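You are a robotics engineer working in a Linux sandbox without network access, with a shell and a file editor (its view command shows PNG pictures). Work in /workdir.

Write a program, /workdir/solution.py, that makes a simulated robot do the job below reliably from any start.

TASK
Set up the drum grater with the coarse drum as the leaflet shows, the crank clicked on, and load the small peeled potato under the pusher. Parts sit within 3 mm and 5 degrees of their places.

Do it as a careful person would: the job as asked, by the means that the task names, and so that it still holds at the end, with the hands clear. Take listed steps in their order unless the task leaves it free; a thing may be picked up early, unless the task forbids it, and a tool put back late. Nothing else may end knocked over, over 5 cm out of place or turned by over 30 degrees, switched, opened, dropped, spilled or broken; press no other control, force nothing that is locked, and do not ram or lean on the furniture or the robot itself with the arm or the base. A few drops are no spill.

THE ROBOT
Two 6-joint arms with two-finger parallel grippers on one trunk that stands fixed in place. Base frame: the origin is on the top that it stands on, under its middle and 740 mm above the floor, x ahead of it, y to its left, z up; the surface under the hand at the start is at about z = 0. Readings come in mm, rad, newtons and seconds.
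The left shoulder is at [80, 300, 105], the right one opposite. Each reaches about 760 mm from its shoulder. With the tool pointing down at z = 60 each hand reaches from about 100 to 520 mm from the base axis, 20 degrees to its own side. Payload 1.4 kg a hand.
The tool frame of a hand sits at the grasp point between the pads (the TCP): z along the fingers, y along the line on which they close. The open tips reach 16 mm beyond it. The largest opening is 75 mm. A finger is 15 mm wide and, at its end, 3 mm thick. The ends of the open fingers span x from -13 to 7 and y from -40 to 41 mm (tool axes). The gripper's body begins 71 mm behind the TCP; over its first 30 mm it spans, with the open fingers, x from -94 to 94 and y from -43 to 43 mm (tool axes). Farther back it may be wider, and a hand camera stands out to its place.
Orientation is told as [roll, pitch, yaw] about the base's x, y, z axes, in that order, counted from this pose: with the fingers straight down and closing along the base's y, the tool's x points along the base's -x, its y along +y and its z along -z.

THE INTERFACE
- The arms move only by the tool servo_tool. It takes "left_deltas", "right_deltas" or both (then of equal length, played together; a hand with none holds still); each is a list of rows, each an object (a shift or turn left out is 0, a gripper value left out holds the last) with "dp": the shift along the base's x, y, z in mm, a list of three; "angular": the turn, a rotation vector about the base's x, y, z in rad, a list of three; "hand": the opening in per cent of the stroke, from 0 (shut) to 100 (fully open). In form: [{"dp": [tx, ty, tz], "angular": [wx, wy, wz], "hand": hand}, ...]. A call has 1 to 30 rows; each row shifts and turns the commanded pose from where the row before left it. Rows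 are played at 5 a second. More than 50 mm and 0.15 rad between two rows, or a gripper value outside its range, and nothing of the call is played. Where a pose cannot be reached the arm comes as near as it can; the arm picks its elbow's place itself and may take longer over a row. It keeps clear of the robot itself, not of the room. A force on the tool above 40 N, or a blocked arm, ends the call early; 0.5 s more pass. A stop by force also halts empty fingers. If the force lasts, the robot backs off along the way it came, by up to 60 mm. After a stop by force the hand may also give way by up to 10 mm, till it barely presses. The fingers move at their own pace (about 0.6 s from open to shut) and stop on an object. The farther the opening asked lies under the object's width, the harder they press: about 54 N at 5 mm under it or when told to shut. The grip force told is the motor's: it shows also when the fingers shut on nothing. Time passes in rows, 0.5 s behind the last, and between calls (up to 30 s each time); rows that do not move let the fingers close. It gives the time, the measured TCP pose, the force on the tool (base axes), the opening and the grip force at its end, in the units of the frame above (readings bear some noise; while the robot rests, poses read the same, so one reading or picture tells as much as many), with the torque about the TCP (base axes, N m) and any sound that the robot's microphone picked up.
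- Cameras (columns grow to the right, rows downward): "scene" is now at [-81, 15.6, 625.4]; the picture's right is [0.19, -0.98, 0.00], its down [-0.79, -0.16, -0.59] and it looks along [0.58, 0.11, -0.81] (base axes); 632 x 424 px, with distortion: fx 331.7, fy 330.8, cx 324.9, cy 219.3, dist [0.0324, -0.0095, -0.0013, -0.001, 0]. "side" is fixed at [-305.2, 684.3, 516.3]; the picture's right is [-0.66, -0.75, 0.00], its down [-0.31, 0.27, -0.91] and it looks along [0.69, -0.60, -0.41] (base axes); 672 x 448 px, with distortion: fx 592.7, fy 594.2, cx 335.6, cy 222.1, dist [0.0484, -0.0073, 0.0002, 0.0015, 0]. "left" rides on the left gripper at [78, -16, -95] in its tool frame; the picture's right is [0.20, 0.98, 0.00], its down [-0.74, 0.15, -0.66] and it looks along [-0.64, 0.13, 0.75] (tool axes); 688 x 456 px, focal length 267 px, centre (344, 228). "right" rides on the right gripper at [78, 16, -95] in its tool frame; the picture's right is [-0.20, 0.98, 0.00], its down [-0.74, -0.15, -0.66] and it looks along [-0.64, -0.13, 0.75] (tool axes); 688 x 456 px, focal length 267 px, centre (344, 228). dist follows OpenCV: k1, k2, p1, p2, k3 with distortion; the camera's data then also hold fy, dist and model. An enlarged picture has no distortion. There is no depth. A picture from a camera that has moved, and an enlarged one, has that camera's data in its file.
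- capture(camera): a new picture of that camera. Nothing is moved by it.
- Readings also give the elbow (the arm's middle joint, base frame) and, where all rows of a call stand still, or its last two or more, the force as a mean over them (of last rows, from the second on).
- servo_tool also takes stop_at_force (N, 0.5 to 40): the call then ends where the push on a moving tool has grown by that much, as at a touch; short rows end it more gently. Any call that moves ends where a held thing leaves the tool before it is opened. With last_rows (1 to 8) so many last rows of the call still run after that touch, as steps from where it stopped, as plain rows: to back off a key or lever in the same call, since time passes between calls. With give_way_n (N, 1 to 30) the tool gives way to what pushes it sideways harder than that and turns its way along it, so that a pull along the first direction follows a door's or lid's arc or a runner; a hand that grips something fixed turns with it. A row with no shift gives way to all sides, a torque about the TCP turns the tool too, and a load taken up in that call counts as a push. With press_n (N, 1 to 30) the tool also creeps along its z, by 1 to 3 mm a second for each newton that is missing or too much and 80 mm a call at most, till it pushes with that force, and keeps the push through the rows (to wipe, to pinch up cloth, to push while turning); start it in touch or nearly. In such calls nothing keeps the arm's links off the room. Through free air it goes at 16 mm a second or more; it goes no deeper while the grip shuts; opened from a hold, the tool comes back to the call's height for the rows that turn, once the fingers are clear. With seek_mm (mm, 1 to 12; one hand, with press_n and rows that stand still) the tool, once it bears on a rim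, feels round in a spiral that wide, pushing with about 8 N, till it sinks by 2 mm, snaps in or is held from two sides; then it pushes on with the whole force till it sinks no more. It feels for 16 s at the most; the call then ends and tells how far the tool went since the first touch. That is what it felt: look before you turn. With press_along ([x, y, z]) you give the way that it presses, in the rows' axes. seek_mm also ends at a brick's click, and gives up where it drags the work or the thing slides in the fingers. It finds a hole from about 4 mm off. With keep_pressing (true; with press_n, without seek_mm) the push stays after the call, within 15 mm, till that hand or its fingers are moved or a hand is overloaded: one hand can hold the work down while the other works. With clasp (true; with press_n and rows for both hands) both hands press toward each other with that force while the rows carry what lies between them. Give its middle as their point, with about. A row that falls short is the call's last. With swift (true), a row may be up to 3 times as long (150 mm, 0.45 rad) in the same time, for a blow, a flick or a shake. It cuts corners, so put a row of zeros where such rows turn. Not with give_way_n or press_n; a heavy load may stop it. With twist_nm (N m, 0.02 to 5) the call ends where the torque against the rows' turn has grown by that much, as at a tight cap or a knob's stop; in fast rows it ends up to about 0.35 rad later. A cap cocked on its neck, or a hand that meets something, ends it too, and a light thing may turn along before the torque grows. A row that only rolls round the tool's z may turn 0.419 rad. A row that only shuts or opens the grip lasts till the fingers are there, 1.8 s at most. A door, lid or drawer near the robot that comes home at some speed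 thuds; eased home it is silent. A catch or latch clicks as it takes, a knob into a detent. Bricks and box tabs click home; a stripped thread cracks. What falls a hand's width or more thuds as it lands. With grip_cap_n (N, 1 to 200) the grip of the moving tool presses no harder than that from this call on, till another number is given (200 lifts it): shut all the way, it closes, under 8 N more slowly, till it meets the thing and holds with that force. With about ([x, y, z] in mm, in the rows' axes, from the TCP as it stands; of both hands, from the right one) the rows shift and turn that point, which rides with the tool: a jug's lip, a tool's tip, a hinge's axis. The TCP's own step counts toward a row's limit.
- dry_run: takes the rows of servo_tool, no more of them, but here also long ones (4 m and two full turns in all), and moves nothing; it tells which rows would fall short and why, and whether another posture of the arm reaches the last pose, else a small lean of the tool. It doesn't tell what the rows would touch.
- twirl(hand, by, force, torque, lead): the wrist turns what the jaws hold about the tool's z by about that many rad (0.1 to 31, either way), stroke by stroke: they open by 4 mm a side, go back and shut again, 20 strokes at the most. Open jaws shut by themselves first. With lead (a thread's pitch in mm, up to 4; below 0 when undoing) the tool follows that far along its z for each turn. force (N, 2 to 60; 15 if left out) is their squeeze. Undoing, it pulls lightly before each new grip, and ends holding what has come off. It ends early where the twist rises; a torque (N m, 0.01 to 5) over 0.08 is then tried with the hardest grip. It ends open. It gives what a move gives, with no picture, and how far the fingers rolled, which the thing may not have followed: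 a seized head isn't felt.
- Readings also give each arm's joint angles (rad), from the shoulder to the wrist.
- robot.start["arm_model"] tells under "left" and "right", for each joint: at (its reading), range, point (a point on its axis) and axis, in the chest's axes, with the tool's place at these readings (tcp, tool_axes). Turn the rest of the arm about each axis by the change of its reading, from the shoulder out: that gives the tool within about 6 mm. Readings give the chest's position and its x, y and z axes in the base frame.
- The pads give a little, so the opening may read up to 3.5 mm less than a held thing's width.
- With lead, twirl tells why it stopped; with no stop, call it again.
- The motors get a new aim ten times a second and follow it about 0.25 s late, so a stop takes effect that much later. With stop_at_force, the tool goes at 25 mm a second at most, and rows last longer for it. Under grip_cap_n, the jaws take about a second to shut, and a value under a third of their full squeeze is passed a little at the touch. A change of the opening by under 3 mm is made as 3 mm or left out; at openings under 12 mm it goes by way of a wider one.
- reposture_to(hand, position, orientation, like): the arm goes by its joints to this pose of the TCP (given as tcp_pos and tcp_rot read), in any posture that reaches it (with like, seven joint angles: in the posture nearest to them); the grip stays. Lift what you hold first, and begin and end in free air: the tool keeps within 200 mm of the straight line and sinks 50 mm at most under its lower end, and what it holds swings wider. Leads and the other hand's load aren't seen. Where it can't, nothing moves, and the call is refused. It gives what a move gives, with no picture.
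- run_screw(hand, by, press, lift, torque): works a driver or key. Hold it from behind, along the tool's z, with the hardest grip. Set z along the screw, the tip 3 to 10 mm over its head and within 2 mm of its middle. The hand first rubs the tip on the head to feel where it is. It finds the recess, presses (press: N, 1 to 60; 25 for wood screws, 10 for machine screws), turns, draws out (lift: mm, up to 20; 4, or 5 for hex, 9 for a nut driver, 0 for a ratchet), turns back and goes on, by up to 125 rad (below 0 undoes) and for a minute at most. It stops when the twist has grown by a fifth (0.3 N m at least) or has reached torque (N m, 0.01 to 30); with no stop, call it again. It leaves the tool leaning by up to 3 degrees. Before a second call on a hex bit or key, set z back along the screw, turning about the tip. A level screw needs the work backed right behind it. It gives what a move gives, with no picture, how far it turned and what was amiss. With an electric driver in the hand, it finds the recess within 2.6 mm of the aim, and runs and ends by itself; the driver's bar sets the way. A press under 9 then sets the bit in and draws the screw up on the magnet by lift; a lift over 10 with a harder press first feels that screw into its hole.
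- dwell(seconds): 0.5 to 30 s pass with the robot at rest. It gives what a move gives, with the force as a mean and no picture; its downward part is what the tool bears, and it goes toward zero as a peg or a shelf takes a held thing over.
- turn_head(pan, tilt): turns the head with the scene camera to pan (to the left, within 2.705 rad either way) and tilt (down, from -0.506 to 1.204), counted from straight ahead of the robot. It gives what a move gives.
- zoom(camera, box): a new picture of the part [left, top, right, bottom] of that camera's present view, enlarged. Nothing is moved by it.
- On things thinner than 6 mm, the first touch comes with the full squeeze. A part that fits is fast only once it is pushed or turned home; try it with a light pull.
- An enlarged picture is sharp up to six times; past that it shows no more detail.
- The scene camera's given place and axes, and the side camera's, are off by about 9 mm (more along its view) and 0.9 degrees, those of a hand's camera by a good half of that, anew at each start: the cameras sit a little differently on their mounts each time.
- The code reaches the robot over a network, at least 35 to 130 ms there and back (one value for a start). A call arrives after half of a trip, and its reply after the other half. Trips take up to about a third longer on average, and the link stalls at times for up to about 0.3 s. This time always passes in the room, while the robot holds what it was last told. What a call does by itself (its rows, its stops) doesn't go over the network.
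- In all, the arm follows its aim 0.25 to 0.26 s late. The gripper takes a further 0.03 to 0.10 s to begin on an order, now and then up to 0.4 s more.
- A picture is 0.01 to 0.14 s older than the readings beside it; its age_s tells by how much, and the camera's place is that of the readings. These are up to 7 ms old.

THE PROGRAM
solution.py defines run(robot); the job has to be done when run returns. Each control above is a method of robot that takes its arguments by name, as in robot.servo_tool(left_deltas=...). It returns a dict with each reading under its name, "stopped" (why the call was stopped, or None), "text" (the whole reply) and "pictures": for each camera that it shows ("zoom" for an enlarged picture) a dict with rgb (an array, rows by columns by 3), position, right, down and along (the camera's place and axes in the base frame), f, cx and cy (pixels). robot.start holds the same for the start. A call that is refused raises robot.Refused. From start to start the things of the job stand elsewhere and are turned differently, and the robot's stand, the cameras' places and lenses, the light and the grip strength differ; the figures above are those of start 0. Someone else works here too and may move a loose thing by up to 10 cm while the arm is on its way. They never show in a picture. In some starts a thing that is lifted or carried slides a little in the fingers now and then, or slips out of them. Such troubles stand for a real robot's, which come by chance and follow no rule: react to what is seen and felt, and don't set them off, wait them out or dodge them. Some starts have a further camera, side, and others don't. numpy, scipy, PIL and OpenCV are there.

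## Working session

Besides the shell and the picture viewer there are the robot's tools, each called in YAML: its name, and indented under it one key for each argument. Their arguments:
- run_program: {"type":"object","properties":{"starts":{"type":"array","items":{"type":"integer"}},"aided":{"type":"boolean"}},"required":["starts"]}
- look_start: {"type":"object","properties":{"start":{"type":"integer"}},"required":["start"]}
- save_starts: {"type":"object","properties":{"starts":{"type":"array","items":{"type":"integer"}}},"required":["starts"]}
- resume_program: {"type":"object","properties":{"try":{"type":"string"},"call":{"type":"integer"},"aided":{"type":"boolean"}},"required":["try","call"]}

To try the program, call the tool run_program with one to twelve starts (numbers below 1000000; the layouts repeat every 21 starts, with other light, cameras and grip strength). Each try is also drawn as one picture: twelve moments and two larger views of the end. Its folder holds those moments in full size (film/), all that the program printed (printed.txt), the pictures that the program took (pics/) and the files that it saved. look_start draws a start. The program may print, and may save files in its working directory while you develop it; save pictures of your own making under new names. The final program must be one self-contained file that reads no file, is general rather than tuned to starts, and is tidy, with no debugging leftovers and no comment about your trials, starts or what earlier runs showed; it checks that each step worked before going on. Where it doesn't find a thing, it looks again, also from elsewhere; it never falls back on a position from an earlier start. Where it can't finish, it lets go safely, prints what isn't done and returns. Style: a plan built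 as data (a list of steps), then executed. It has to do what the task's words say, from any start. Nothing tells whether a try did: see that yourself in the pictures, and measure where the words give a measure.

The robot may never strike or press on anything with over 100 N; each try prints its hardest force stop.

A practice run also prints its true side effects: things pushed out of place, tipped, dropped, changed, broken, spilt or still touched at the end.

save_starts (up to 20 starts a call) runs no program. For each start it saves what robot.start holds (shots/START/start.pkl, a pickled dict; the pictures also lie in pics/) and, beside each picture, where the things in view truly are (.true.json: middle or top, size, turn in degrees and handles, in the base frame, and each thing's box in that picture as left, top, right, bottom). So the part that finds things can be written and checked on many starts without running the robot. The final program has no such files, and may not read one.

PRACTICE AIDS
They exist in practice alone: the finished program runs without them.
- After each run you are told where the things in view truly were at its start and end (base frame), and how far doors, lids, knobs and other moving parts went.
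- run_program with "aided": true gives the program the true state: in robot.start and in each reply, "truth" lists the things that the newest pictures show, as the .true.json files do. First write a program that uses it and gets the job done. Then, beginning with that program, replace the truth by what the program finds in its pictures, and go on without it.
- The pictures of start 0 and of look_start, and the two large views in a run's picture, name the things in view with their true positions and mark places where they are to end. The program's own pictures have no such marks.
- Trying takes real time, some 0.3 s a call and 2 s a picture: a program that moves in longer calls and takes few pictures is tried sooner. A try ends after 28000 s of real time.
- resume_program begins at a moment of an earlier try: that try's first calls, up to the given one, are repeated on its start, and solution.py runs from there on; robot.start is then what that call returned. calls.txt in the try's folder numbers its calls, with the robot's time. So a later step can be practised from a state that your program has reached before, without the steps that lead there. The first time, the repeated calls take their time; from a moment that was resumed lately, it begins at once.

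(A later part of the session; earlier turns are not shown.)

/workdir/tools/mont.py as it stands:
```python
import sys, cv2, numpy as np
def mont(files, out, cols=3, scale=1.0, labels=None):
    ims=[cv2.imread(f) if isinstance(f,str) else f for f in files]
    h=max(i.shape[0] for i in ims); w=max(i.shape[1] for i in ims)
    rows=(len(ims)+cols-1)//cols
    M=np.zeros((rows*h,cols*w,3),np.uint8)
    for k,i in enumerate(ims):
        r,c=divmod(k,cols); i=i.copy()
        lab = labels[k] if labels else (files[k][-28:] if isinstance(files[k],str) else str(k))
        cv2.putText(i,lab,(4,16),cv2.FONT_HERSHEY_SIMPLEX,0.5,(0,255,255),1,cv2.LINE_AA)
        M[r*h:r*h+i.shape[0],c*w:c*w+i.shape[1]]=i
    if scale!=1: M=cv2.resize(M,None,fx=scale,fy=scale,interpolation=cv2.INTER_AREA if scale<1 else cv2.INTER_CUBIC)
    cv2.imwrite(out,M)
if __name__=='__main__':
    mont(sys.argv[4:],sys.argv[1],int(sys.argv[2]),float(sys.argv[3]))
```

run_program:
  starts: [1]
  aided: true

```text
start 1: the program crashed; ended at 3 s after 3 calls; force stops 0; side effects: none; picture: runs/003_start1/film.png
truly, at the start (base frame, mm): drum grater base middle [211.0, -136.0, 52.0], turned -21.0 degrees; small steel bowl middle [356.0, 196.0, 35.0], turned -90.0 degrees; grater housing middle [375.0, -325.0, 88.0], turned -78.0 degrees; locking pin middle [231.0, -310.0, 31.0], turned -88.0 degrees; coarse grating drum middle [253.0, 66.0, 41.0], turned 90.0 degrees; small peeled potato middle [173.0, 69.0, 23.0], turned -172.0 degrees; potato pusher middle [354.0, -474.0, 47.0], turned -118.0 degrees; grater crank middle [244.0, -433.0, 21.0], turned -2.0 degrees; orange napkin middle [274.0, 369.0, 17.0], its own corners [[375.0, 437.0, 1.0], [328.0, 362.0, 1.0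], [208.0, 280.0, 1.0], [163.0, 383.0, 1.0]], 28% lying open; drum grater leaflet middle [549.0, 140.0, 133.0], turned -89.0 degrees; drum board middle [308.0, 124.0, 12.0], turned -90.0 degrees; fine grating drum middle [358.0, 66.0, 41.0], turned 90.0 degrees; housing board middle [300.0, -376.0, 13.0], turned -92.0 degrees
truly, at the end (base frame, mm): drum grater base middle [211.0, -136.0, 52.0], turned -21.0 degrees; small steel bowl middle [356.0, 196.0, 35.0], turned -90.0 degrees; grater housing middle [375.0, -325.0, 88.0], turned -78.0 degrees; locking pin middle [231.0, -310.0, 31.0], turned -88.0 degrees; coarse grating drum middle [253.0, 66.0, 41.0], turned 90.0 degrees; small peeled potato middle [173.0, 69.0, 23.0], turned -172.0 degrees; potato pusher middle [354.0, -474.0, 47.0], turned -118.0 degrees; grater crank middle [244.0, -433.0, 21.0], turned -2.0 degrees; orange napkin middle [274.0, 369.0, 17.0], its own corners [[375.0, 437.0, 1.0], [328.0, 362.0, 1.0], [208.0, 280.0, 1.0], [163.0, 383.0, 1.0]], 28% lying open; drum board middle [308.0, 124.0, 12.0], turned -90.0 degrees; drum grater leaflet middle [549.0, 140.0, 133.0], turned -89.0 degrees; fine grating drum middle [358.0, 66.0, 41.0], turned 90.0 degrees; housing board middle [300.0, -376.0, 13.0], turned -92.0 degrees
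ight hand out of reach, approached as far as the arm can: row 3 (row 3: joint 4 at its end (1 is at the shoulder); short by 5.0 mm and 0.0 rad)
left joints allow a turn about the tool's z of: [1.92, -2.269]
right joints allow a turn about the tool's z of: [0.0, -0.873]
chest position: [0.1, 0.1, 104.9]
chest axes: [[1.0, 0.0, 0.0], [0.0, 1.0, 0.0], [0.0, 0.0, 1.0]]
head pan, tilt: [-0.14, 1.021]
dict_keys(['stopped', 'text', 'time_s', 'left_tcp_pos', 'left_tcp_rot', 'left_ft_force', 'left_ft_torque', 'left_opening', 'left_finger_force', 'left_joint angles', 'left_elbow', 'right_tcp_pos', 'right_tcp_rot', 'right_ft_force', 'right_ft_torque', 'right_opening', 'right_finger_force', 'right_joint angles', 'right_elbow', 'right hand out of reach, approached as far as the arm can', "left joints allow a turn about the tool's z of", "right joints allow a turn about the tool's z of", 'chest position', 'chest axes', 'head pan, tilt', 'truth', 'pictures']) dict_keys([])
time_s: 2.5
left_tcp_pos: [373.9, 360.2, 142.6]
left_tcp_rot: [-0.012, 0.035, 0.014]
left_ft_force: [-0.7, -0.4, -0.7]
left_ft_torque: [-0.01, -0.01, 0.04]
left_opening: 74.9
left_finger_force: 0.0
left_joint angles: [-0.171, 0.396, 0.0, 1.286, 1.496, 1.564, -0.157]
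left_elbow: [180.0, 320.9, 348.9]
right_tcp_pos: [167.0, -652.5, 155.1]
right_tcp_rot: [-0.007, -0.016, -0.016]
right_ft_force: [-0.9, 2.1, -1.5]
right_ft_torque: [-0.01, 0.02, -0.01]
right_opening: 74.9
right_finger_force: 0.1
right_joint angles: [-1.173, 0.449, 0.0, 1.15, 1.531, 1.559, -1.155]
right_elbow: [112.0, -423.9, 343.0]
chest position: [0.1, 0.1, 104.9]
chest axes: [[1.0, 0.0, 0.0], [0.0, 1.0, 0.0], [0.0, 0.0, 1.0]]
head pan, tilt: [0.201, 0.7]
dict_keys(['stopped', 'text', 'time_s', 'left_tcp_pos', 'left_tcp_rot', 'left_ft_force', 'left_ft_torque', 'left_opening', 'left_finger_force', 'left_joint angles', 'left_elbow', 'right_tcp_pos', 'right_tcp_rot', 'right_ft_force', 'right_ft_torque', 'right_opening', 'right_finger_force', 'right_joint angles', 'right_elbow', 'chest position', 'chest axes', 'head pan, tilt', 'truth', 'pictures']) dict_keys([])
taken
Traceback (most recent call last):
  File "solution.py", line 15, in run
    b=T['drum grater leaflet']['box']
      ~~~~~~~~~~~~~~~~~~~~~~~~^^^^^^^
KeyError: 'box'
```

```bash
cd /workdir && ls -R runs/003_start1; cat runs/003_start1/printed.txt | head -30; cat runs/003_start1/calls.txt; cat runs/003_start1/pics/*.json | head -c 2500
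```

```text
runs/003_start1:
calls.txt
film
film.png
pics
printed.txt
solution.py

runs/003_start1/film:
00_0s.png
01_0s.png
02_0s.png
03_3s.png
04_3s.png
05_3s.png
06_3s.png
07_3s.png
08_3s.png
09_3s.png
10_3s.png
11_3s.png

runs/003_start1/pics:
000_left.json
000_left.png
000_right.json
000_right.png
000_scene.json
000_scene.png
000_side.json
000_side.png
003_scene.json
003_scene.png
['Refused', 'start']
time_s: 1.2
left_tcp_pos: [376.3, 359.7, 142.0]
left_tcp_rot: [-0.01, 0.026, 0.026]
left_ft_force: [-0.5, -0.8, -0.8]
left_ft_torque: [-0.02, -0.09, 0.02]
left_opening: 74.9
left_finger_force: 0.1
left_joint angles: [-0.169, 0.396, 0.0, 1.286, 1.487, 1.564, -0.143]
left_elbow: [180.0, 320.9, 348.9]
right_tcp_pos: [167.9, -654.8, 155.3]
right_tcp_rot: [-0.017, -0.021, -0.021]
right_ft_force: [0.0, 1.8, -1.1]
right_ft_torque: [0.01, 0.01, -0.03]
right_opening: 74.9
right_finger_force: 0.1
right_joint angles: [-1.173, 0.447, 0.0, 1.15, 1.518, 1.559, -1.15]
right_elbow: [112.0, -423.9, 343.0]
right hand out of reach, approached as far as the arm can: row 3 (row 3: joint 4 at its end (1 is at the shoulder); short by 5.0 mm and 0.0 rad)
left joints allow a turn about the tool's z of: [1.92, -2.269]
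right joints allow a turn about the tool's z of: [0.0, -0.873]
chest position: [0.1, 0.1, 104.9]
chest axes: [[1.0, 0.0, 0.0], [0.0, 1.0, 0.0], [0.0, 0.0, 1.0]]
head pan, tilt: [-0.14, 1.021]
dict_keys(['stopped', 'text', 'time_s', 'left_tcp_pos', 'left_tcp_rot', 'left_ft_force', 'left_ft_torque', 'left_opening', 'left_finger_force', 'left_joint angles', 'left_elbow', 'right_tcp_pos', 'right_tcp_rot', 'right_ft_force', 'right_ft_torque', 'right_opening', 'right_finger_force', 'right_joint angles', 'right_elbow', 'right hand out of reach, approached as far as the arm can', "left joints allow a turn about the tool's z of", "right joints allow a turn about the tool's z of", 'chest position', 'chest axes', 'head pan, tilt', 'truth', 'pictures']) dict_keys([])
time_s: 2.5
left_tcp_pos: [373.9, 360.2, 142.6]
left_tcp_rot: [-0.012, 0.035, 0.014]
left_ft_force: [-0.7, -0.4, -0.7]
left_ft_torque: [-0.01, -0.01, 0.04]
1 1.2 s servo_tool
2 2.5 s turn_head
3 2.5 s capture
{"position": [321.1, 280.0, 212.0], "right": [-0.2095, 0.9778, -0.0083], "down": [0.7439, 0.1648, 0.6477], "along": [0.6346, 0.1294, -0.7618], "f": 267.4, "cx": 344.0, "cy": 228.0, "age_s": 0.122}{"position": [110.3, -606.1, 215.9], "right": [0.2151, 0.9766, 0.0041], "down": [0.7277, -0.163, 0.6663], "along": [0.6514, -0.1403, -0.7456], "f": 267.4, "cx": 344.0, "cy": 228.0, "age_s": 0.12}{"position": [-85.6, -10.5, 619.5], "right": [-0.1399, -0.9902, 0.0], "down": [-0.8439, 0.1192, -0.5232], "along": [0.518, -0.0732, -0.8522], "f": 295.4, "cx": 324.9, "cy": 219.3, "fy": 294.7, "dist": [0.0324, -0.0095, -0.0013, -0.001, 0], "model": "radial", "age_s": 0.104}{"position": [-412.4, -798.5, 541.8], "right": [0.6744, -0.7384, 0.0], "down": [-0.2933, -0.2678, -0.9177], "along": [0.6777, 0.6189, -0.3972], "f": 592.7, "cx":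 335.6, "cy": 222.1, "fy": 594.2, "dist": [0.0484, -0.0073, 0.0002, 0.0015, 0], "model": "radial", "age_s": 0.132}{"position": [-67.1, 18.9, 647.0], "right": [0.1997, -0.9799, 0.0], "down": [-0.6308, -0.1285, -0.7653], "along": [0.7499, 0.1528, -0.6437], "f": 295.4, "cx": 324.9, "cy": 219.3, "fy": 294.7, "dist": [0.0324, -0.0095, -0.0013, -0.001, 0], "model": "radial", "age_s": 0.118}
```

```bash
cd /workdir && cat > solution.py <<'EOF'
import numpy as np
def run(robot):
    r=robot.servo_tool(left_deltas=[{"dp":[-18,22,3]}]*10)
    r=robot.turn_head(pan=0.2,tilt=0.7)
    r=robot.capture(camera='scene')
    p=r['pictures']['scene']
    def proj(X):
        d=np.array(X)-p['position']
        return p['cx']+p['f']*d@p['right']/(d@p['along']), p['cy']+p['f']*d@p['down']/(d@p['along'])
    print(r['truth'])
    T={t['name']:t for t in r['truth']} if isinstance(r['truth'],list) else {t['name']:t for t in r['truth']['things']}
    c=proj(T['drum grater leaflet']['centre'])
    b=[int(c[0]-95),int(c[1]-60),int(c[0]+95),int(c[1]+75)]
    print(b)
    r=robot.zoom(camera='scene',box=b)
    print(r['text'])
    w=(b[2]-b[0]);h=b[3]-b[1]
    for j in range(2):
        for i in range(2):
            bb=[b[0]+i*w*0.45,b[1]+j*h*0.45,b[0]+(i*0.45+0.55)*w,b[1]+(j*0.45+0.55)*h]
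            r=robot.zoom(camera='scene',box=[int(x) for x in bb])
            print(r['text'])
    for n in ['drum grater base','grater housing','locking pin','coarse grating drum','potato pusher','grater crank','small steel bowl']:
        c=proj(T[n]['centre'])
        r=robot.zoom(camera='scene',box=[int(c[0]-52),int(c[1]-36),int(c[0]+53),int(c[1]+35)])
        print(n,r['text'])
EOF
```

```text
(no output)
```

run_program:
  starts: [1]
  aided: true

```text
start 1: the program crashed; ended at 4 s after 3 calls; force stops 0; side effects: none; picture: runs/004_start1/film.png
truly, at the start (base frame, mm): drum grater base middle [211.0, -136.0, 52.0], turned -21.0 degrees; small steel bowl middle [356.0, 196.0, 35.0], turned -90.0 degrees; grater housing middle [375.0, -325.0, 88.0], turned -78.0 degrees; locking pin middle [231.0, -310.0, 31.0], turned -88.0 degrees; coarse grating drum middle [253.0, 66.0, 41.0], turned 90.0 degrees; small peeled potato middle [173.0, 69.0, 23.0], turned -172.0 degrees; potato pusher middle [354.0, -474.0, 47.0], turned -118.0 degrees; grater crank middle [244.0, -433.0, 21.0], turned -2.0 degrees; orange napkin middle [274.0, 369.0, 17.0], its own corners [[375.0, 437.0, 1.0], [328.0, 362.0, 1.0], [208.0, 280.0, 1.0], [163.0, 383.0, 1.0]], 28% lying open; drum grater leaflet middle [549.0, 140.0, 133.0], turned -89.0 degrees; drum board middle [308.0, 124.0, 12.0], turned -90.0 degrees; fine grating drum middle [358.0, 66.0, 41.0], turned 90.0 degrees; housing board middle [300.0, -376.0, 13.0], turned -92.0 degrees
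truly, at the end (base frame, mm): drum grater base middle [211.0, -136.0, 52.0], turned -21.0 degrees; small steel bowl middle [356.0, 196.0, 35.0], turned -90.0 degrees; grater housing middle [375.0, -325.0, 88.0], turned -78.0 degrees; locking pin middle [231.0, -310.0, 31.0], turned -88.0 degrees; coarse grating drum middle [253.0, 66.0, 41.0], turned 90.0 degrees; small peeled potato middle [173.0, 69.0, 23.0], turned -172.0 degrees; potato pusher middle [354.0, -474.0, 47.0], turned -118.0 degrees; grater crank middle [244.0, -433.0, 21.0], turned -2.0 degrees; orange napkin middle [274.0, 369.0, 17.0], its own corners [[375.0, 437.0, 1.0], [328.0, 362.0, 1.0], [208.0, 280.0, 1.0], [163.0, 383.0, 1.0]], 28% lying open; housing board middle [300.0, -376.0, 13.0], turned -92.0 degrees; drum board middle [308.0, 124.0, 12.0], turned -90.0 degrees
[{'name': 'drum grater base', 'centre': [211.0, -136.0, 52.0], 'size': [190.0, 116.0, 104.0], 'yaw': -21.0, 'tilt': 0, 'foot_top_z': [0.0, 104.0]}, {'name': 'small steel bowl', 'centre': [356.0, 196.0, 35.0], 'size': [100.0, 100.0, 48.0], 'yaw': -90.0, 'tilt': 0, 'foot_top_z': [10.0, 59.0]}, {'name': 'grater housing', 'centre': [375.0, -325.0, 88.0], 'size': [82.0, 62.0, 156.0], 'yaw': -78.0, 'tilt': 0, 'foot_top_z': [10.0, 166.0]}, {'name': 'locking pin', 'centre': [231.0, -310.0, 31.0], 'size': [18.0, 18.0, 74.0], 'yaw': -88.0, 'tilt': 70, 'foot_top_z': [8.0, 53.0]}, {'name': 'coarse grating drum', 'centre': [253.0, 66.0, 41.0], 'size': [59.0, 59.0, 107.0], 'yaw': 90.0, 'tilt': 90, 'foot_top_z': [11.0, 70.0]}, {'name': 'small peeled potato', 'centre': [173.0, 69.0, 23.0], 'size': [46.0, 42.0, 41.0], 'yaw': -172.0, 'tilt': 19, 'foot_top_z': [-4.0, 50.0]}, {'name': 'potato pusher', 'centre': [354.0, -474.0, 47.0], 'size': [58.0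, 54.0, 74.0], 'yaw': -118.0, 'tilt': 0, 'foot_top_z': [10.0, 84.0]}, {'name': 'grater crank', 'centre': [244.0, -433.0, 21.0], 'size': [74.0, 22.0, 56.0], 'yaw': -2.0, 'tilt': 90, 'foot_top_z': [10.0, 32.0]}, {'name': 'orange napkin', 'centre': [274.0, 369.0, 17.0], 'corners': [[254.0, 243.0, 0.0], [375.0, 437.0, 1.0], [254.0, 450.0, 7.0], [162.0, 363.0, 19.0]], 'top_z': 57.0, 'own_corners': [[375.0, 437.0, 1.0], [328.0, 362.0, 1.0], [208.0, 280.0, 1.0], [163.0, 383.0, 1.0]], 'lies_open': 0.28}, {'name': 'housing board', 'centre': [300.0, -376.0, 13.0], 'size': [250.0, 230.0, 26.0], 'yaw': -92.0, 'tilt': 0, 'foot_top_z': [0.0, 26.0]}, {'name': 'drum board', 'centre': [308.0, 124.0, 12.0], 'size': [250.0, 230.0, 23.0], 'yaw': -90.0, 'tilt': 0, 'foot_top_z': [0.0, 24.0]}]
Traceback (most recent call last):
  File "solution.py", line 12, in run
    c=proj(T['drum grater leaflet']['centre'])
           ~^^^^^^^^^^^^^^^^^^^^^^^
KeyError: 'drum grater leaflet'
```

```bash
cd /workdir && cat > solution.py <<'EOF'
import numpy as np
def run(robot):
    T={t['name']:t for t in robot.start['truth']}
    r=robot.servo_tool(left_deltas=[{"dp":[-18,22,3]}]*10)
    r=robot.turn_head(pan=0.2,tilt=0.7)
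    r=robot.capture(camera='scene')
    p=r['pictures']['scene']
    def proj(X):
        d=np.array(X)-p['position']
        return p['cx']+p['f']*d@p['right']/(d@p['along']), p['cy']+p['f']*d@p['down']/(d@p['along'])
    c=proj([549,140,133])
    b=[int(c[0]-90),int(c[1]-60),int(c[0]+90),int(c[1]+75)]
    print(b)
    r=robot.zoom(camera='scene',box=b)
    print(r['text'])
    w=(b[2]-b[0]);h=b[3]-b[1]
    for j in range(2):
        for i in range(2):
            bb=[b[0]+i*w*0.45,b[1]+j*h*0.45,b[0]+(i*0.45+0.55)*w,b[1]+(j*0.45+0.55)*h]
            r=robot.zoom(camera='scene',box=[int(x) for x in bb])
            print(r['text'])
    for n in ['drum grater base','grater housing','locking pin','coarse grating drum','potato pusher','grater crank','small steel bowl']:
        c=proj(T[n]['centre'])
        r=robot.zoom(camera='scene',box=[int(c[0]-52),int(c[1]-36),int(c[0]+53),int(c[1]+35)])
        print(n,r['text'])
EOF
```

```text
(no output)
```

run_program:
  starts: [1]
  aided: true

```text
start 1: the program crashed; ended at 5 s after 13 calls; force stops 0; side effects: none; picture: runs/005_start1/film.png
truly, at the start (base frame, mm): drum grater base middle [211.0, -136.0, 52.0], turned -21.0 degrees; small steel bowl middle [356.0, 196.0, 35.0], turned -90.0 degrees; grater housing middle [375.0, -325.0, 88.0], turned -78.0 degrees; locking pin middle [231.0, -310.0, 31.0], turned -88.0 degrees; coarse grating drum middle [253.0, 66.0, 41.0], turned 90.0 degrees; small peeled potato middle [173.0, 69.0, 23.0], turned -172.0 degrees; potato pusher middle [354.0, -474.0, 47.0], turned -118.0 degrees; grater crank middle [244.0, -433.0, 21.0], turned -2.0 degrees; orange napkin middle [274.0, 369.0, 17.0], its own corners [[375.0, 437.0, 1.0],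 [328.0, 362.0, 1.0], [208.0, 280.0, 1.0], [163.0, 383.0, 1.0]], 28% lying open; drum grater leaflet middle [549.0, 140.0, 133.0], turned -89.0 degrees; drum board middle [308.0, 124.0, 12.0], turned -90.0 degrees; fine grating drum middle [358.0, 66.0, 41.0], turned 90.0 degrees; housing board middle [300.0, -376.0, 13.0], turned -92.0 degrees
truly, at the end (base frame, mm): drum grater base middle [211.0, -136.0, 52.0], turned -21.0 degrees; small steel bowl middle [356.0, 196.0, 35.0], turned -90.0 degrees; grater housing middle [375.0, -325.0, 88.0], turned -78.0 degrees; locking pin middle [231.0, -310.0, 31.0], turned -88.0 degrees; coarse grating drum middle [253.0, 66.0, 41.0], turned 90.0 degrees; small peeled potato middle [173.0, 69.0, 23.0], turned -172.0 degrees; potato pusher middle [354.0, -474.0, 47.0], turned -118.0 degrees; grater crank middle [244.0, -433.0, 21.0], turned -2.0 degrees; orange napkin middle [274.0, 369.0, 17.0], its own corners [[375.0, 437.0, 1.0], [328.0, 362.0, 1.0], [208.0, 280.0, 1.0], [163.0, 383.0, 1.0]], 28% lying open; housing board middle [300.0, -376.0, 13.0], turned -92.0 degrees; drum board middle [308.0, 124.0, 12.0], turned -90.0 degrees
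[236, 154, 416, 289]
3.12 times; it has an f, cx and cy of its own
5.69 times; it has an f, cx and cy of its own
5.69 times; it has an f, cx and cy of its own
5.61 times; it has an f, cx and cy of its own
5.61 times; it has an f, cx and cy of its own
drum grater base 5.98 times; it has an f, cx and cy of its own
grater housing 5.96 times; it has an f, cx and cy of its own
locking pin 5.98 times; it has an f, cx and cy of its own
coarse grating drum 5.98 times; it has an f, cx and cy of its own
Traceback (most recent call last):
  File "solution.py", line 24, in run
    r=robot.zoom(camera='scene',box=[int(c[0]-52),int(c[1]-36),int(c[0]+53),int(c[1]+35)])
Refused: 645 is not a number from 0 to 632
```

```bash
cd /workdir && ls runs/005_start1/pics; cat runs/005_start1/pics/004*.json; python3 tools/mont.py view/a.png 2 1.5 runs/005_start1/pics/00{5,6,7,8}*.png; python3 tools/mont.py view/b.png 2 1.3 runs/005_start1/pics/0{09,10,11,12}*.png
```

```text
000_left.json
000_left.png
000_right.json
000_right.png
000_scene.json
000_scene.png
000_side.json
000_side.png
003_scene.json
003_scene.png
004_zoom.json
004_zoom.png
005_zoom.json
005_zoom.png
006_zoom.json
006_zoom.png
007_zoom.json
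007_zoom.png
008_zoom.json
008_zoom.png
009_zoom.json
009_zoom.png
010_zoom.json
010_zoom.png
011_zoom.json
011_zoom.png
012_zoom.json
012_zoom.png
{"position": [-67.3, 19.0, 646.8], "right": [0.201, -0.9796, 0.0], "down": [-0.6322, -0.1297, -0.7639], "along": [0.7483, 0.1535, -0.6454], "f": 921.3, "cx": 312.3, "cy": 203.5, "age_s": 0.105}
```

View /workdir/view/a.png

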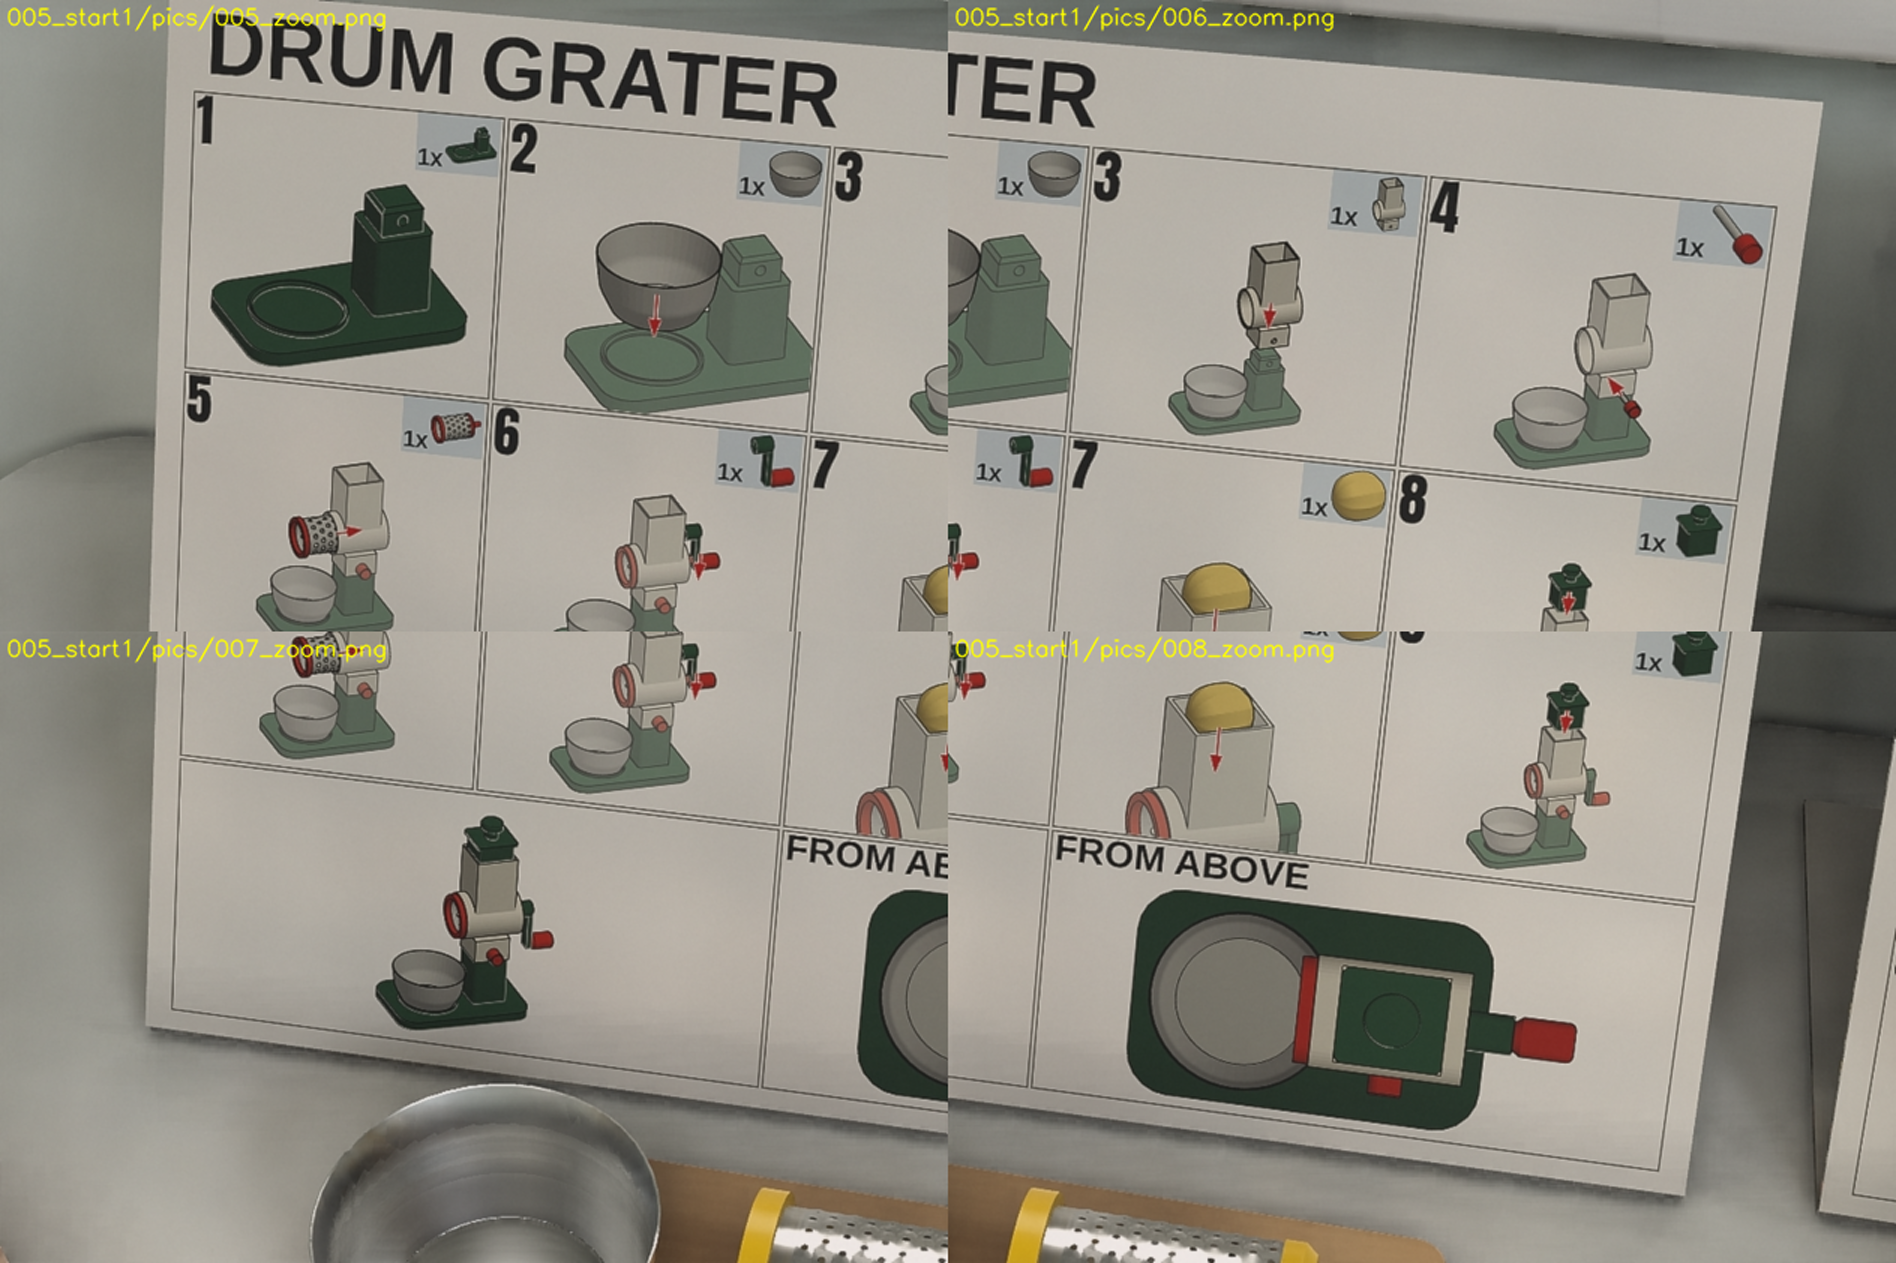

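View /workdir/view/b.png

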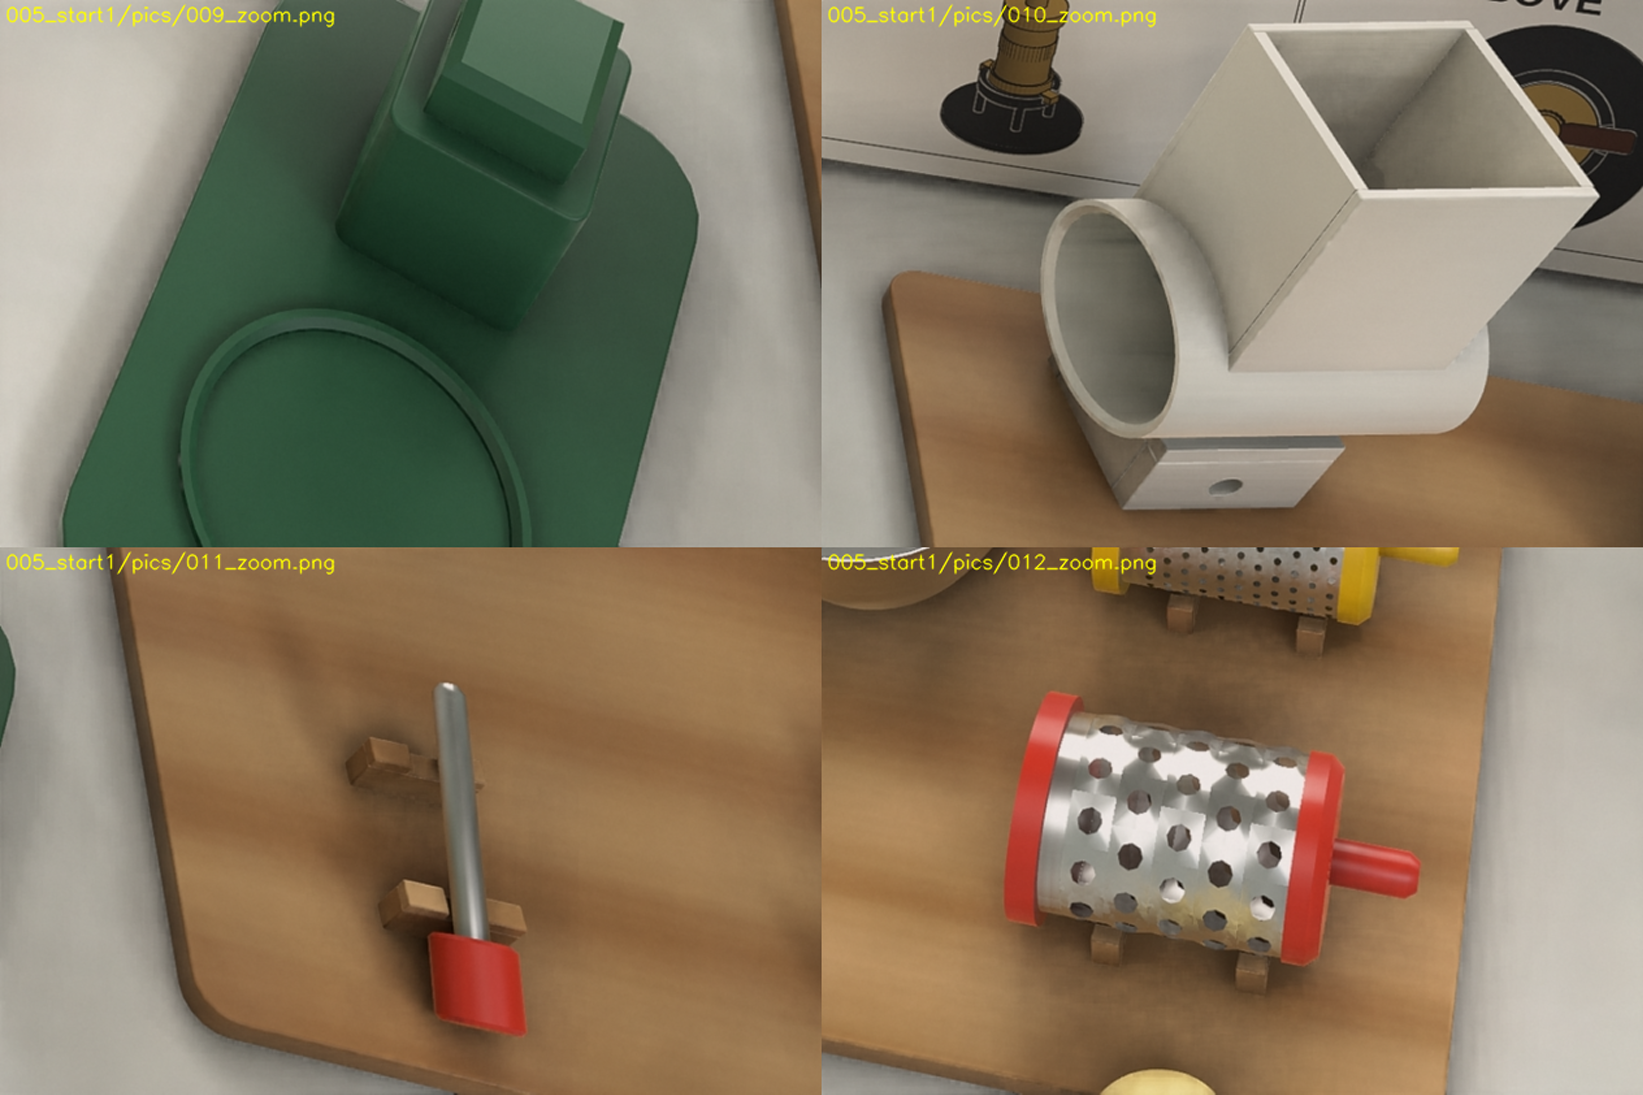

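```bash
cd /workdir && mkdir -p src
cat > src/kin0.py <<'EOF'
import numpy as np
from scipy.spatial.transform import Rotation as Rot
DOWN = np.diag([-1.0, 1.0, -1.0])
def rpy(r): return Rot.from_euler('xyz', r).as_matrix() @ DOWN
def pose(R=np.eye(3), p=(0,0,0)):
    T=np.eye(4); T[:3,:3]=R; T[:3,3]=p; return T
SIDE={'left':1.0,'right':-1.0}
UPPER,FORE,BEND,WRIST,TOOL_Z,TOOL_X=264.0,252.24,0.24017,74.04,166.3,44.0
def canon(arm,j):
    s=SIDE[arm]
    return np.array([-s*j[0],j[1],j[3],j[4],s*(j[5]-np.pi/2),-s*j[6]])
def fk(arm,q):
    q=np.asarray(q,float)
    c,s=np.cos(q[0]),np.sin(q[0])
    e=np.array([c,s,0]); n=np.array([-s,c,0]); up=np.array([0,0,1.])
    d=lambda a: np.sin(a)*e+np.cos(a)*up
    sh=np.array([60,300*SIDE[arm],105.])+20*e
    el=sh+UPPER*d(q[1]); w4=el+FORE*d(q[1]+q[2]-BEND); a=q[1]+q[2]+q[3]
    w5=w4+WRIST*d(a)
    z=np.cos(q[4])*d(a)+np.sin(q[4])*n
    x0=d(a+np.pi/2); y0=np.cross(z,x0)
    x=np.cos(q[5])*x0+np.sin(q[5])*y0
    return pose(np.c_[x,np.cross(z,x),z], w5+TOOL_Z*z+TOOL_X*x)
EOF
python3 - <<'EOF'
import sys; sys.path.insert(0,'src')
from kin0 import *
import pickle
for s in [0,1,5,8,12,20,24]:
    d=pickle.load(open(f'shots/{s}/start.pkl','rb'))
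    for a in SIDE:
        T=fk(a,canon(a,d['arm_model'][a]['at']))
        print(s,a,np.round(d[a+'_joint angles'],2),d[a+'_tcp_pos'],np.round(T[:3,3]-d[a+'_tcp_pos'],2),np.round(Rot.from_matrix(T[:3,:3]@rpy(d[a+'_tcp_rot']).T).as_rotvec(),4))
EOF
```

```text
0 left [0.01 0.44 0.   1.33 1.38 1.56 0.02] [397.8, 294.4, 114.3] [-0.11 -0.03 -0.26] [-0.0006 -0.0002  0.0004]
0 right [0.01 0.45 0.   1.28 1.42 1.56 0.01] [398.5, -294.5, 121.9] [-0.12 -0.25 -0.12] [-0.0013  0.0005  0.0002]
1 left [0.01 0.44 0.   1.33 1.39 1.56 0.01] [397.8, 295.1, 115.7] [-0.04  0.1   0.02] [ 0.0008 -0.0009 -0.0004]
1 right [-1.08  0.36  0.    1.41  1.36  1.56 -1.07] [189.7, -622.4, 120.8] [-0.04  0.01 -0.06] [ 0.0001  0.0008 -0.0007]
5 left [0.01 0.44 0.   1.33 1.38 1.56 0.01] [397.8, 294.8, 115.2] [ 0.02  0.09 -0.1 ] [-0.0005 -0.0013  0.0002]
5 right [0.21 0.44 0.   1.29 1.42 1.56 0.2 ] [388.0, -220.1, 122.5] [ 0.07 -0.12 -0.09] [ 0.0004  0.0003 -0.0007]
8 left [0.01 0.44 0.   1.37 1.35 1.56 0.01] [397.3, 294.2, 106.2] [-0.01 -0.1  -0.08] [-0.0005 -0.0002 -0.0009]
8 right [0.01 0.45 0.   1.29 1.42 1.56 0.01] [397.7, -294.4, 123.0] [ 0.14 -0.07 -0.  ] [0.0005 0.0002 0.0005]
12 left [0.01 0.44 0.   1.32 1.4  1.56 0.01] [394.9, 294.7, 118.3] [ 0.    0.15 -0.01] [ 0.0006  0.0005 -0.0002]
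12 right [0.01 0.45 0.   1.29 1.43 1.56 0.01] [397.5, -294.8, 122.4] [ 0.    0.29 -0.17] [-0.0006 -0.0004  0.0004]
20 left [0.01 0.44 0.   1.32 1.39 1.56 0.02] [397.8, 294.6, 117.0] [-0.11  0.13 -0.05] [-0.0008 -0.0005  0.0002]
20 right [-1.09  0.34  0.    1.4   1.37  1.58 -1.07] [185.6, -624.8, 132.7] [ 0.06  0.02 -0.12] [-0.0006 -0.0001 -0.0007]
24 left [0.01 0.44 0.   1.32 1.4  1.56 0.01] [397.9, 294.6, 117.5] [-0.12 -0.04  0.02] [ 0.0009  0.0006 -0.0003]
24 right [-1.09  0.34  0.    1.4   1.36  1.57 -1.07] [188.1, -624.6, 130.8] [-0.08  0.16  0.  ] [-0.0005  0.0007 -0.0002]
```

```bash
cd /workdir && ls . src tools runs
cat > solution.py <<'EOF'
import numpy as np
def run(robot):
    cmd=np.array(robot.start['right_tcp_pos'],float)
    def show(tag,r):
        print(tag, 't',r['time_s'],'cmd',np.round(cmd,1),'pos',r['right_tcp_pos'],'err',np.round(np.array(r['right_tcp_pos'])-cmd,1),'rot',r['right_tcp_rot'],'F',r['right_ft_force'],r['stopped'])
    def mv(dp,n=1,still=0,**k):
        nonlocal cmd
        r=robot.servo_tool(right_deltas=[{"dp":list(np.array(dp,float)/n)}]*n+[{"dp":[0,0,0]}]*still,**k)
        cmd=cmd+dp
        show(str(dp),r); return r
    r=mv([-100,0,10],4); print(r['text'])
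    r=mv([0,0,0],1)
    r=robot.dwell(seconds=1); show('dwell',r)
    r=robot.dwell(seconds=3); show('dwell',r)
    for i in range(8): mv([1,0,0])
    for i in range(8): mv([-1,0,0])
    for i in range(8): mv([0,1,0])
    for i in range(8): mv([0,-1,0])
    for i in range(8): mv([0,0,1])
    for i in range(8): mv([0,0,-1])
    for i in range(4):
        mv([0,20,0],2); mv([0,-20,0],2)
    for i in range(4):
        mv([0,0,15],2); mv([0,0,-15],2)
    r=robot.dry_run(right_deltas=[{"dp":[0,0,200]}]); print(r['text'])
EOF
```

```text
.:
pics
runs
shots
solution.py
src
start0
tools
view

runs:
003_start1
004_start1
005_start1

src:
kin0.py

tools:
mont.py
```

run_program:
  starts: [0]

```text
start 0: the program ran to its end; ended at 60 s after 69 calls; force stops 0; side effects: none; picture: runs/006_start0/film.png
truly, at the start (base frame, mm): drum grater base middle [289.0, 38.0, 52.0], turned 10.0 degrees; small steel bowl middle [406.0, 346.0, 35.0], turned -90.0 degrees; grater housing middle [433.0, -146.0, 88.0], turned -128.0 degrees; locking pin middle [282.0, -155.0, 31.0], turned -79.0 degrees; coarse grating drum middle [303.0, 216.0, 41.0], turned 91.0 degrees; small peeled potato middle [190.0, 336.0, 20.0], turned 83.0 degrees; potato pusher middle [398.0, -300.0, 47.0], turned -83.0 degrees; grater crank middle [315.0, -275.0, 21.0], turned 7.0 degrees; fine grating drum middle [408.0, 216.0, 41.0], turned 91.0 degrees; drum board middle [358.0, 274.0, 12.0], turned -90.0 degrees; housing board middle [361.0, -211.0, 13.0], turned -83.0 degrees; drum grater leaflet middle [602.0, 294.0, 133.0], turned -93.0 degrees; sev press leaflet middle [607.0, -173.0, 133.0], turned -90.0 degrees; orange napkin middle [324.0, 519.0, 17.0], its own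 corners [[425.0, 587.0, 1.0], [378.0, 512.0, 1.0], [258.0, 430.0, 1.0], [213.0, 533.0, 1.0]], 28% lying open
truly, at the end (base frame, mm): drum grater base middle [289.0, 38.0, 52.0], turned 10.0 degrees; small steel bowl middle [406.0, 346.0, 35.0], turned -90.0 degrees; grater housing middle [433.0, -146.0, 88.0], turned -128.0 degrees; locking pin middle [282.0, -155.0, 31.0], turned -79.0 degrees; coarse grating drum middle [303.0, 216.0, 41.0], turned 91.0 degrees; small peeled potato middle [190.0, 336.0, 20.0], turned 83.0 degrees; potato pusher middle [398.0, -300.0, 47.0], turned -83.0 degrees; grater crank middle [315.0, -275.0, 21.0], turned 7.0 degrees; fine grating drum middle [408.0, 216.0, 41.0], turned 91.0 degrees; drum board middle [358.0, 274.0, 12.0], turned -90.0 degrees; housing board middle [361.0, -211.0, 13.0], turned -83.0 degrees; drum grater leaflet middle [602.0, 294.0, 133.0], turned -93.0 degrees; orange napkin middle [324.0, 519.0, 17.0], its own corners [[425.0, 587.0, 1.0], [378.0, 512.0, 1.0], [258.0, 430.0, 1.0], [213.0, 533.0, 1.0]], 28% lying open; sev press leaflet middle [607.0, -173.0, 133.0], turned -90.0 degrees
, 0.03, -0.005] F [0.6, 0.6, 0.6] None
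[0, 20, 0] t 45.6 cmd [ 298.5 -274.5  131.9] pos [298.8, -277.8, 132.2] err [ 0.3 -3.3  0.3] rot [0.009, 0.03, 0.005] F [2.2, 0.7, -0.3] None
[0, -20, 0] t 46.6 cmd [ 298.5 -294.5  131.9] pos [299.5, -292.4, 132.0] err [1.  2.1 0.1] rot [0.009, 0.03, -0.01] F [1.8, 0.2, 0.8] None
[0, 20, 0] t 47.6 cmd [ 298.5 -274.5  131.9] pos [298.4, -277.0, 132.1] err [-0.1 -2.5  0.2] rot [0.009, 0.031, 0.005] F [1.4, -1.1, 0.8] None
[0, -20, 0] t 48.6 cmd [ 298.5 -294.5  131.9] pos [299.4, -292.4, 131.7] err [ 0.9  2.1 -0.2] rot [0.009, 0.032, -0.011] F [1.5, 0.3, 0.5] None
[0, 20, 0] t 49.5 cmd [ 298.5 -274.5  131.9] pos [298.2, -276.7, 131.7] err [-0.3 -2.2 -0.2] rot [0.009, 0.031, 0.007] F [0.9, -0.4, -0.1] None
[0, -20, 0] t 50.5 cmd [ 298.5 -294.5  131.9] pos [299.1, -292.5, 131.7] err [ 0.6  2.  -0.2] rot [0.008, 0.031, -0.011] F [0.8, -0.1, -0.2] None
[0, 20, 0] t 51.5 cmd [ 298.5 -274.5  131.9] pos [298.2, -276.9, 131.8] err [-0.3 -2.4 -0.1] rot [0.009, 0.031, 0.005] F [0.7, -0.2, 0.0] None
[0, -20, 0] t 52.5 cmd [ 298.5 -294.5  131.9] pos [299.2, -292.1, 131.9] err [0.7 2.4 0. ] rot [0.009, 0.031, -0.01] F [1.1, 0.4, 1.0] None
[0, 0, 15] t 53.4 cmd [ 298.5 -294.5  146.9] pos [298.3, -292.4, 140.3] err [-0.2  2.1 -6.6] rot [0.009, 0.033, -0.004] F [0.2, 0.5, -1.1] None
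[0, 0, -15] t 54.4 cmd [ 298.5 -294.5  131.9] pos [297.6, -292.4, 132.4] err [-0.9  2.1  0.5] rot [0.009, 0.038, -0.004] F [0.9, 1.8, 0.2] None
[0, 0, 15] t 55.4 cmd [ 298.5 -294.5  146.9] pos [298.6, -292.5, 140.2] err [ 0.1  2.  -6.7] rot [0.009, 0.031, -0.003] F [0.5, 0.5, -1.0] None
[0, 0, -15] t 56.4 cmd [ 298.5 -294.5  131.9] pos [297.8, -292.6, 132.5] err [-0.7  1.9  0.6] rot [0.009, 0.036, -0.003] F [0.8, 1.6, 1.1] None
[0, 0, 15] t 57.3 cmd [ 298.5 -294.5  146.9] pos [298.8, -292.8, 140.8] err [ 0.3  1.7 -6.1] rot [0.009, 0.031, -0.004] F [-1.0, 0.8, -0.8] None
[0, 0, -15] t 58.3 cmd [ 298.5 -294.5  131.9] pos [297.6, -293.0, 132.9] err [-0.9  1.5  1. ] rot [0.009, 0.035, -0.003] F [1.7, 0.9, 1.1] None
[0, 0, 15] t 59.3 cmd [ 298.5 -294.5  146.9] pos [298.1, -293.3, 140.2] err [-0.4  1.2 -6.7] rot [0.009, 0.033, -0.004] F [0.3, 0.4, -0.9] None
[0, 0, -15] t 60.3 cmd [ 298.5 -294.5  131.9] pos [297.2, -293.0, 132.5] err [-1.3  1.5  0.6] rot [0.009, 0.038, -0.003] F [0.7, 0.1, 1.2] None
right hand would fall short: row 1 (row 1: joint 4 at its end (1 is at the shoulder); short by 157.0 mm and 0.0 rad; no clear posture reaches the last pose from here)
```

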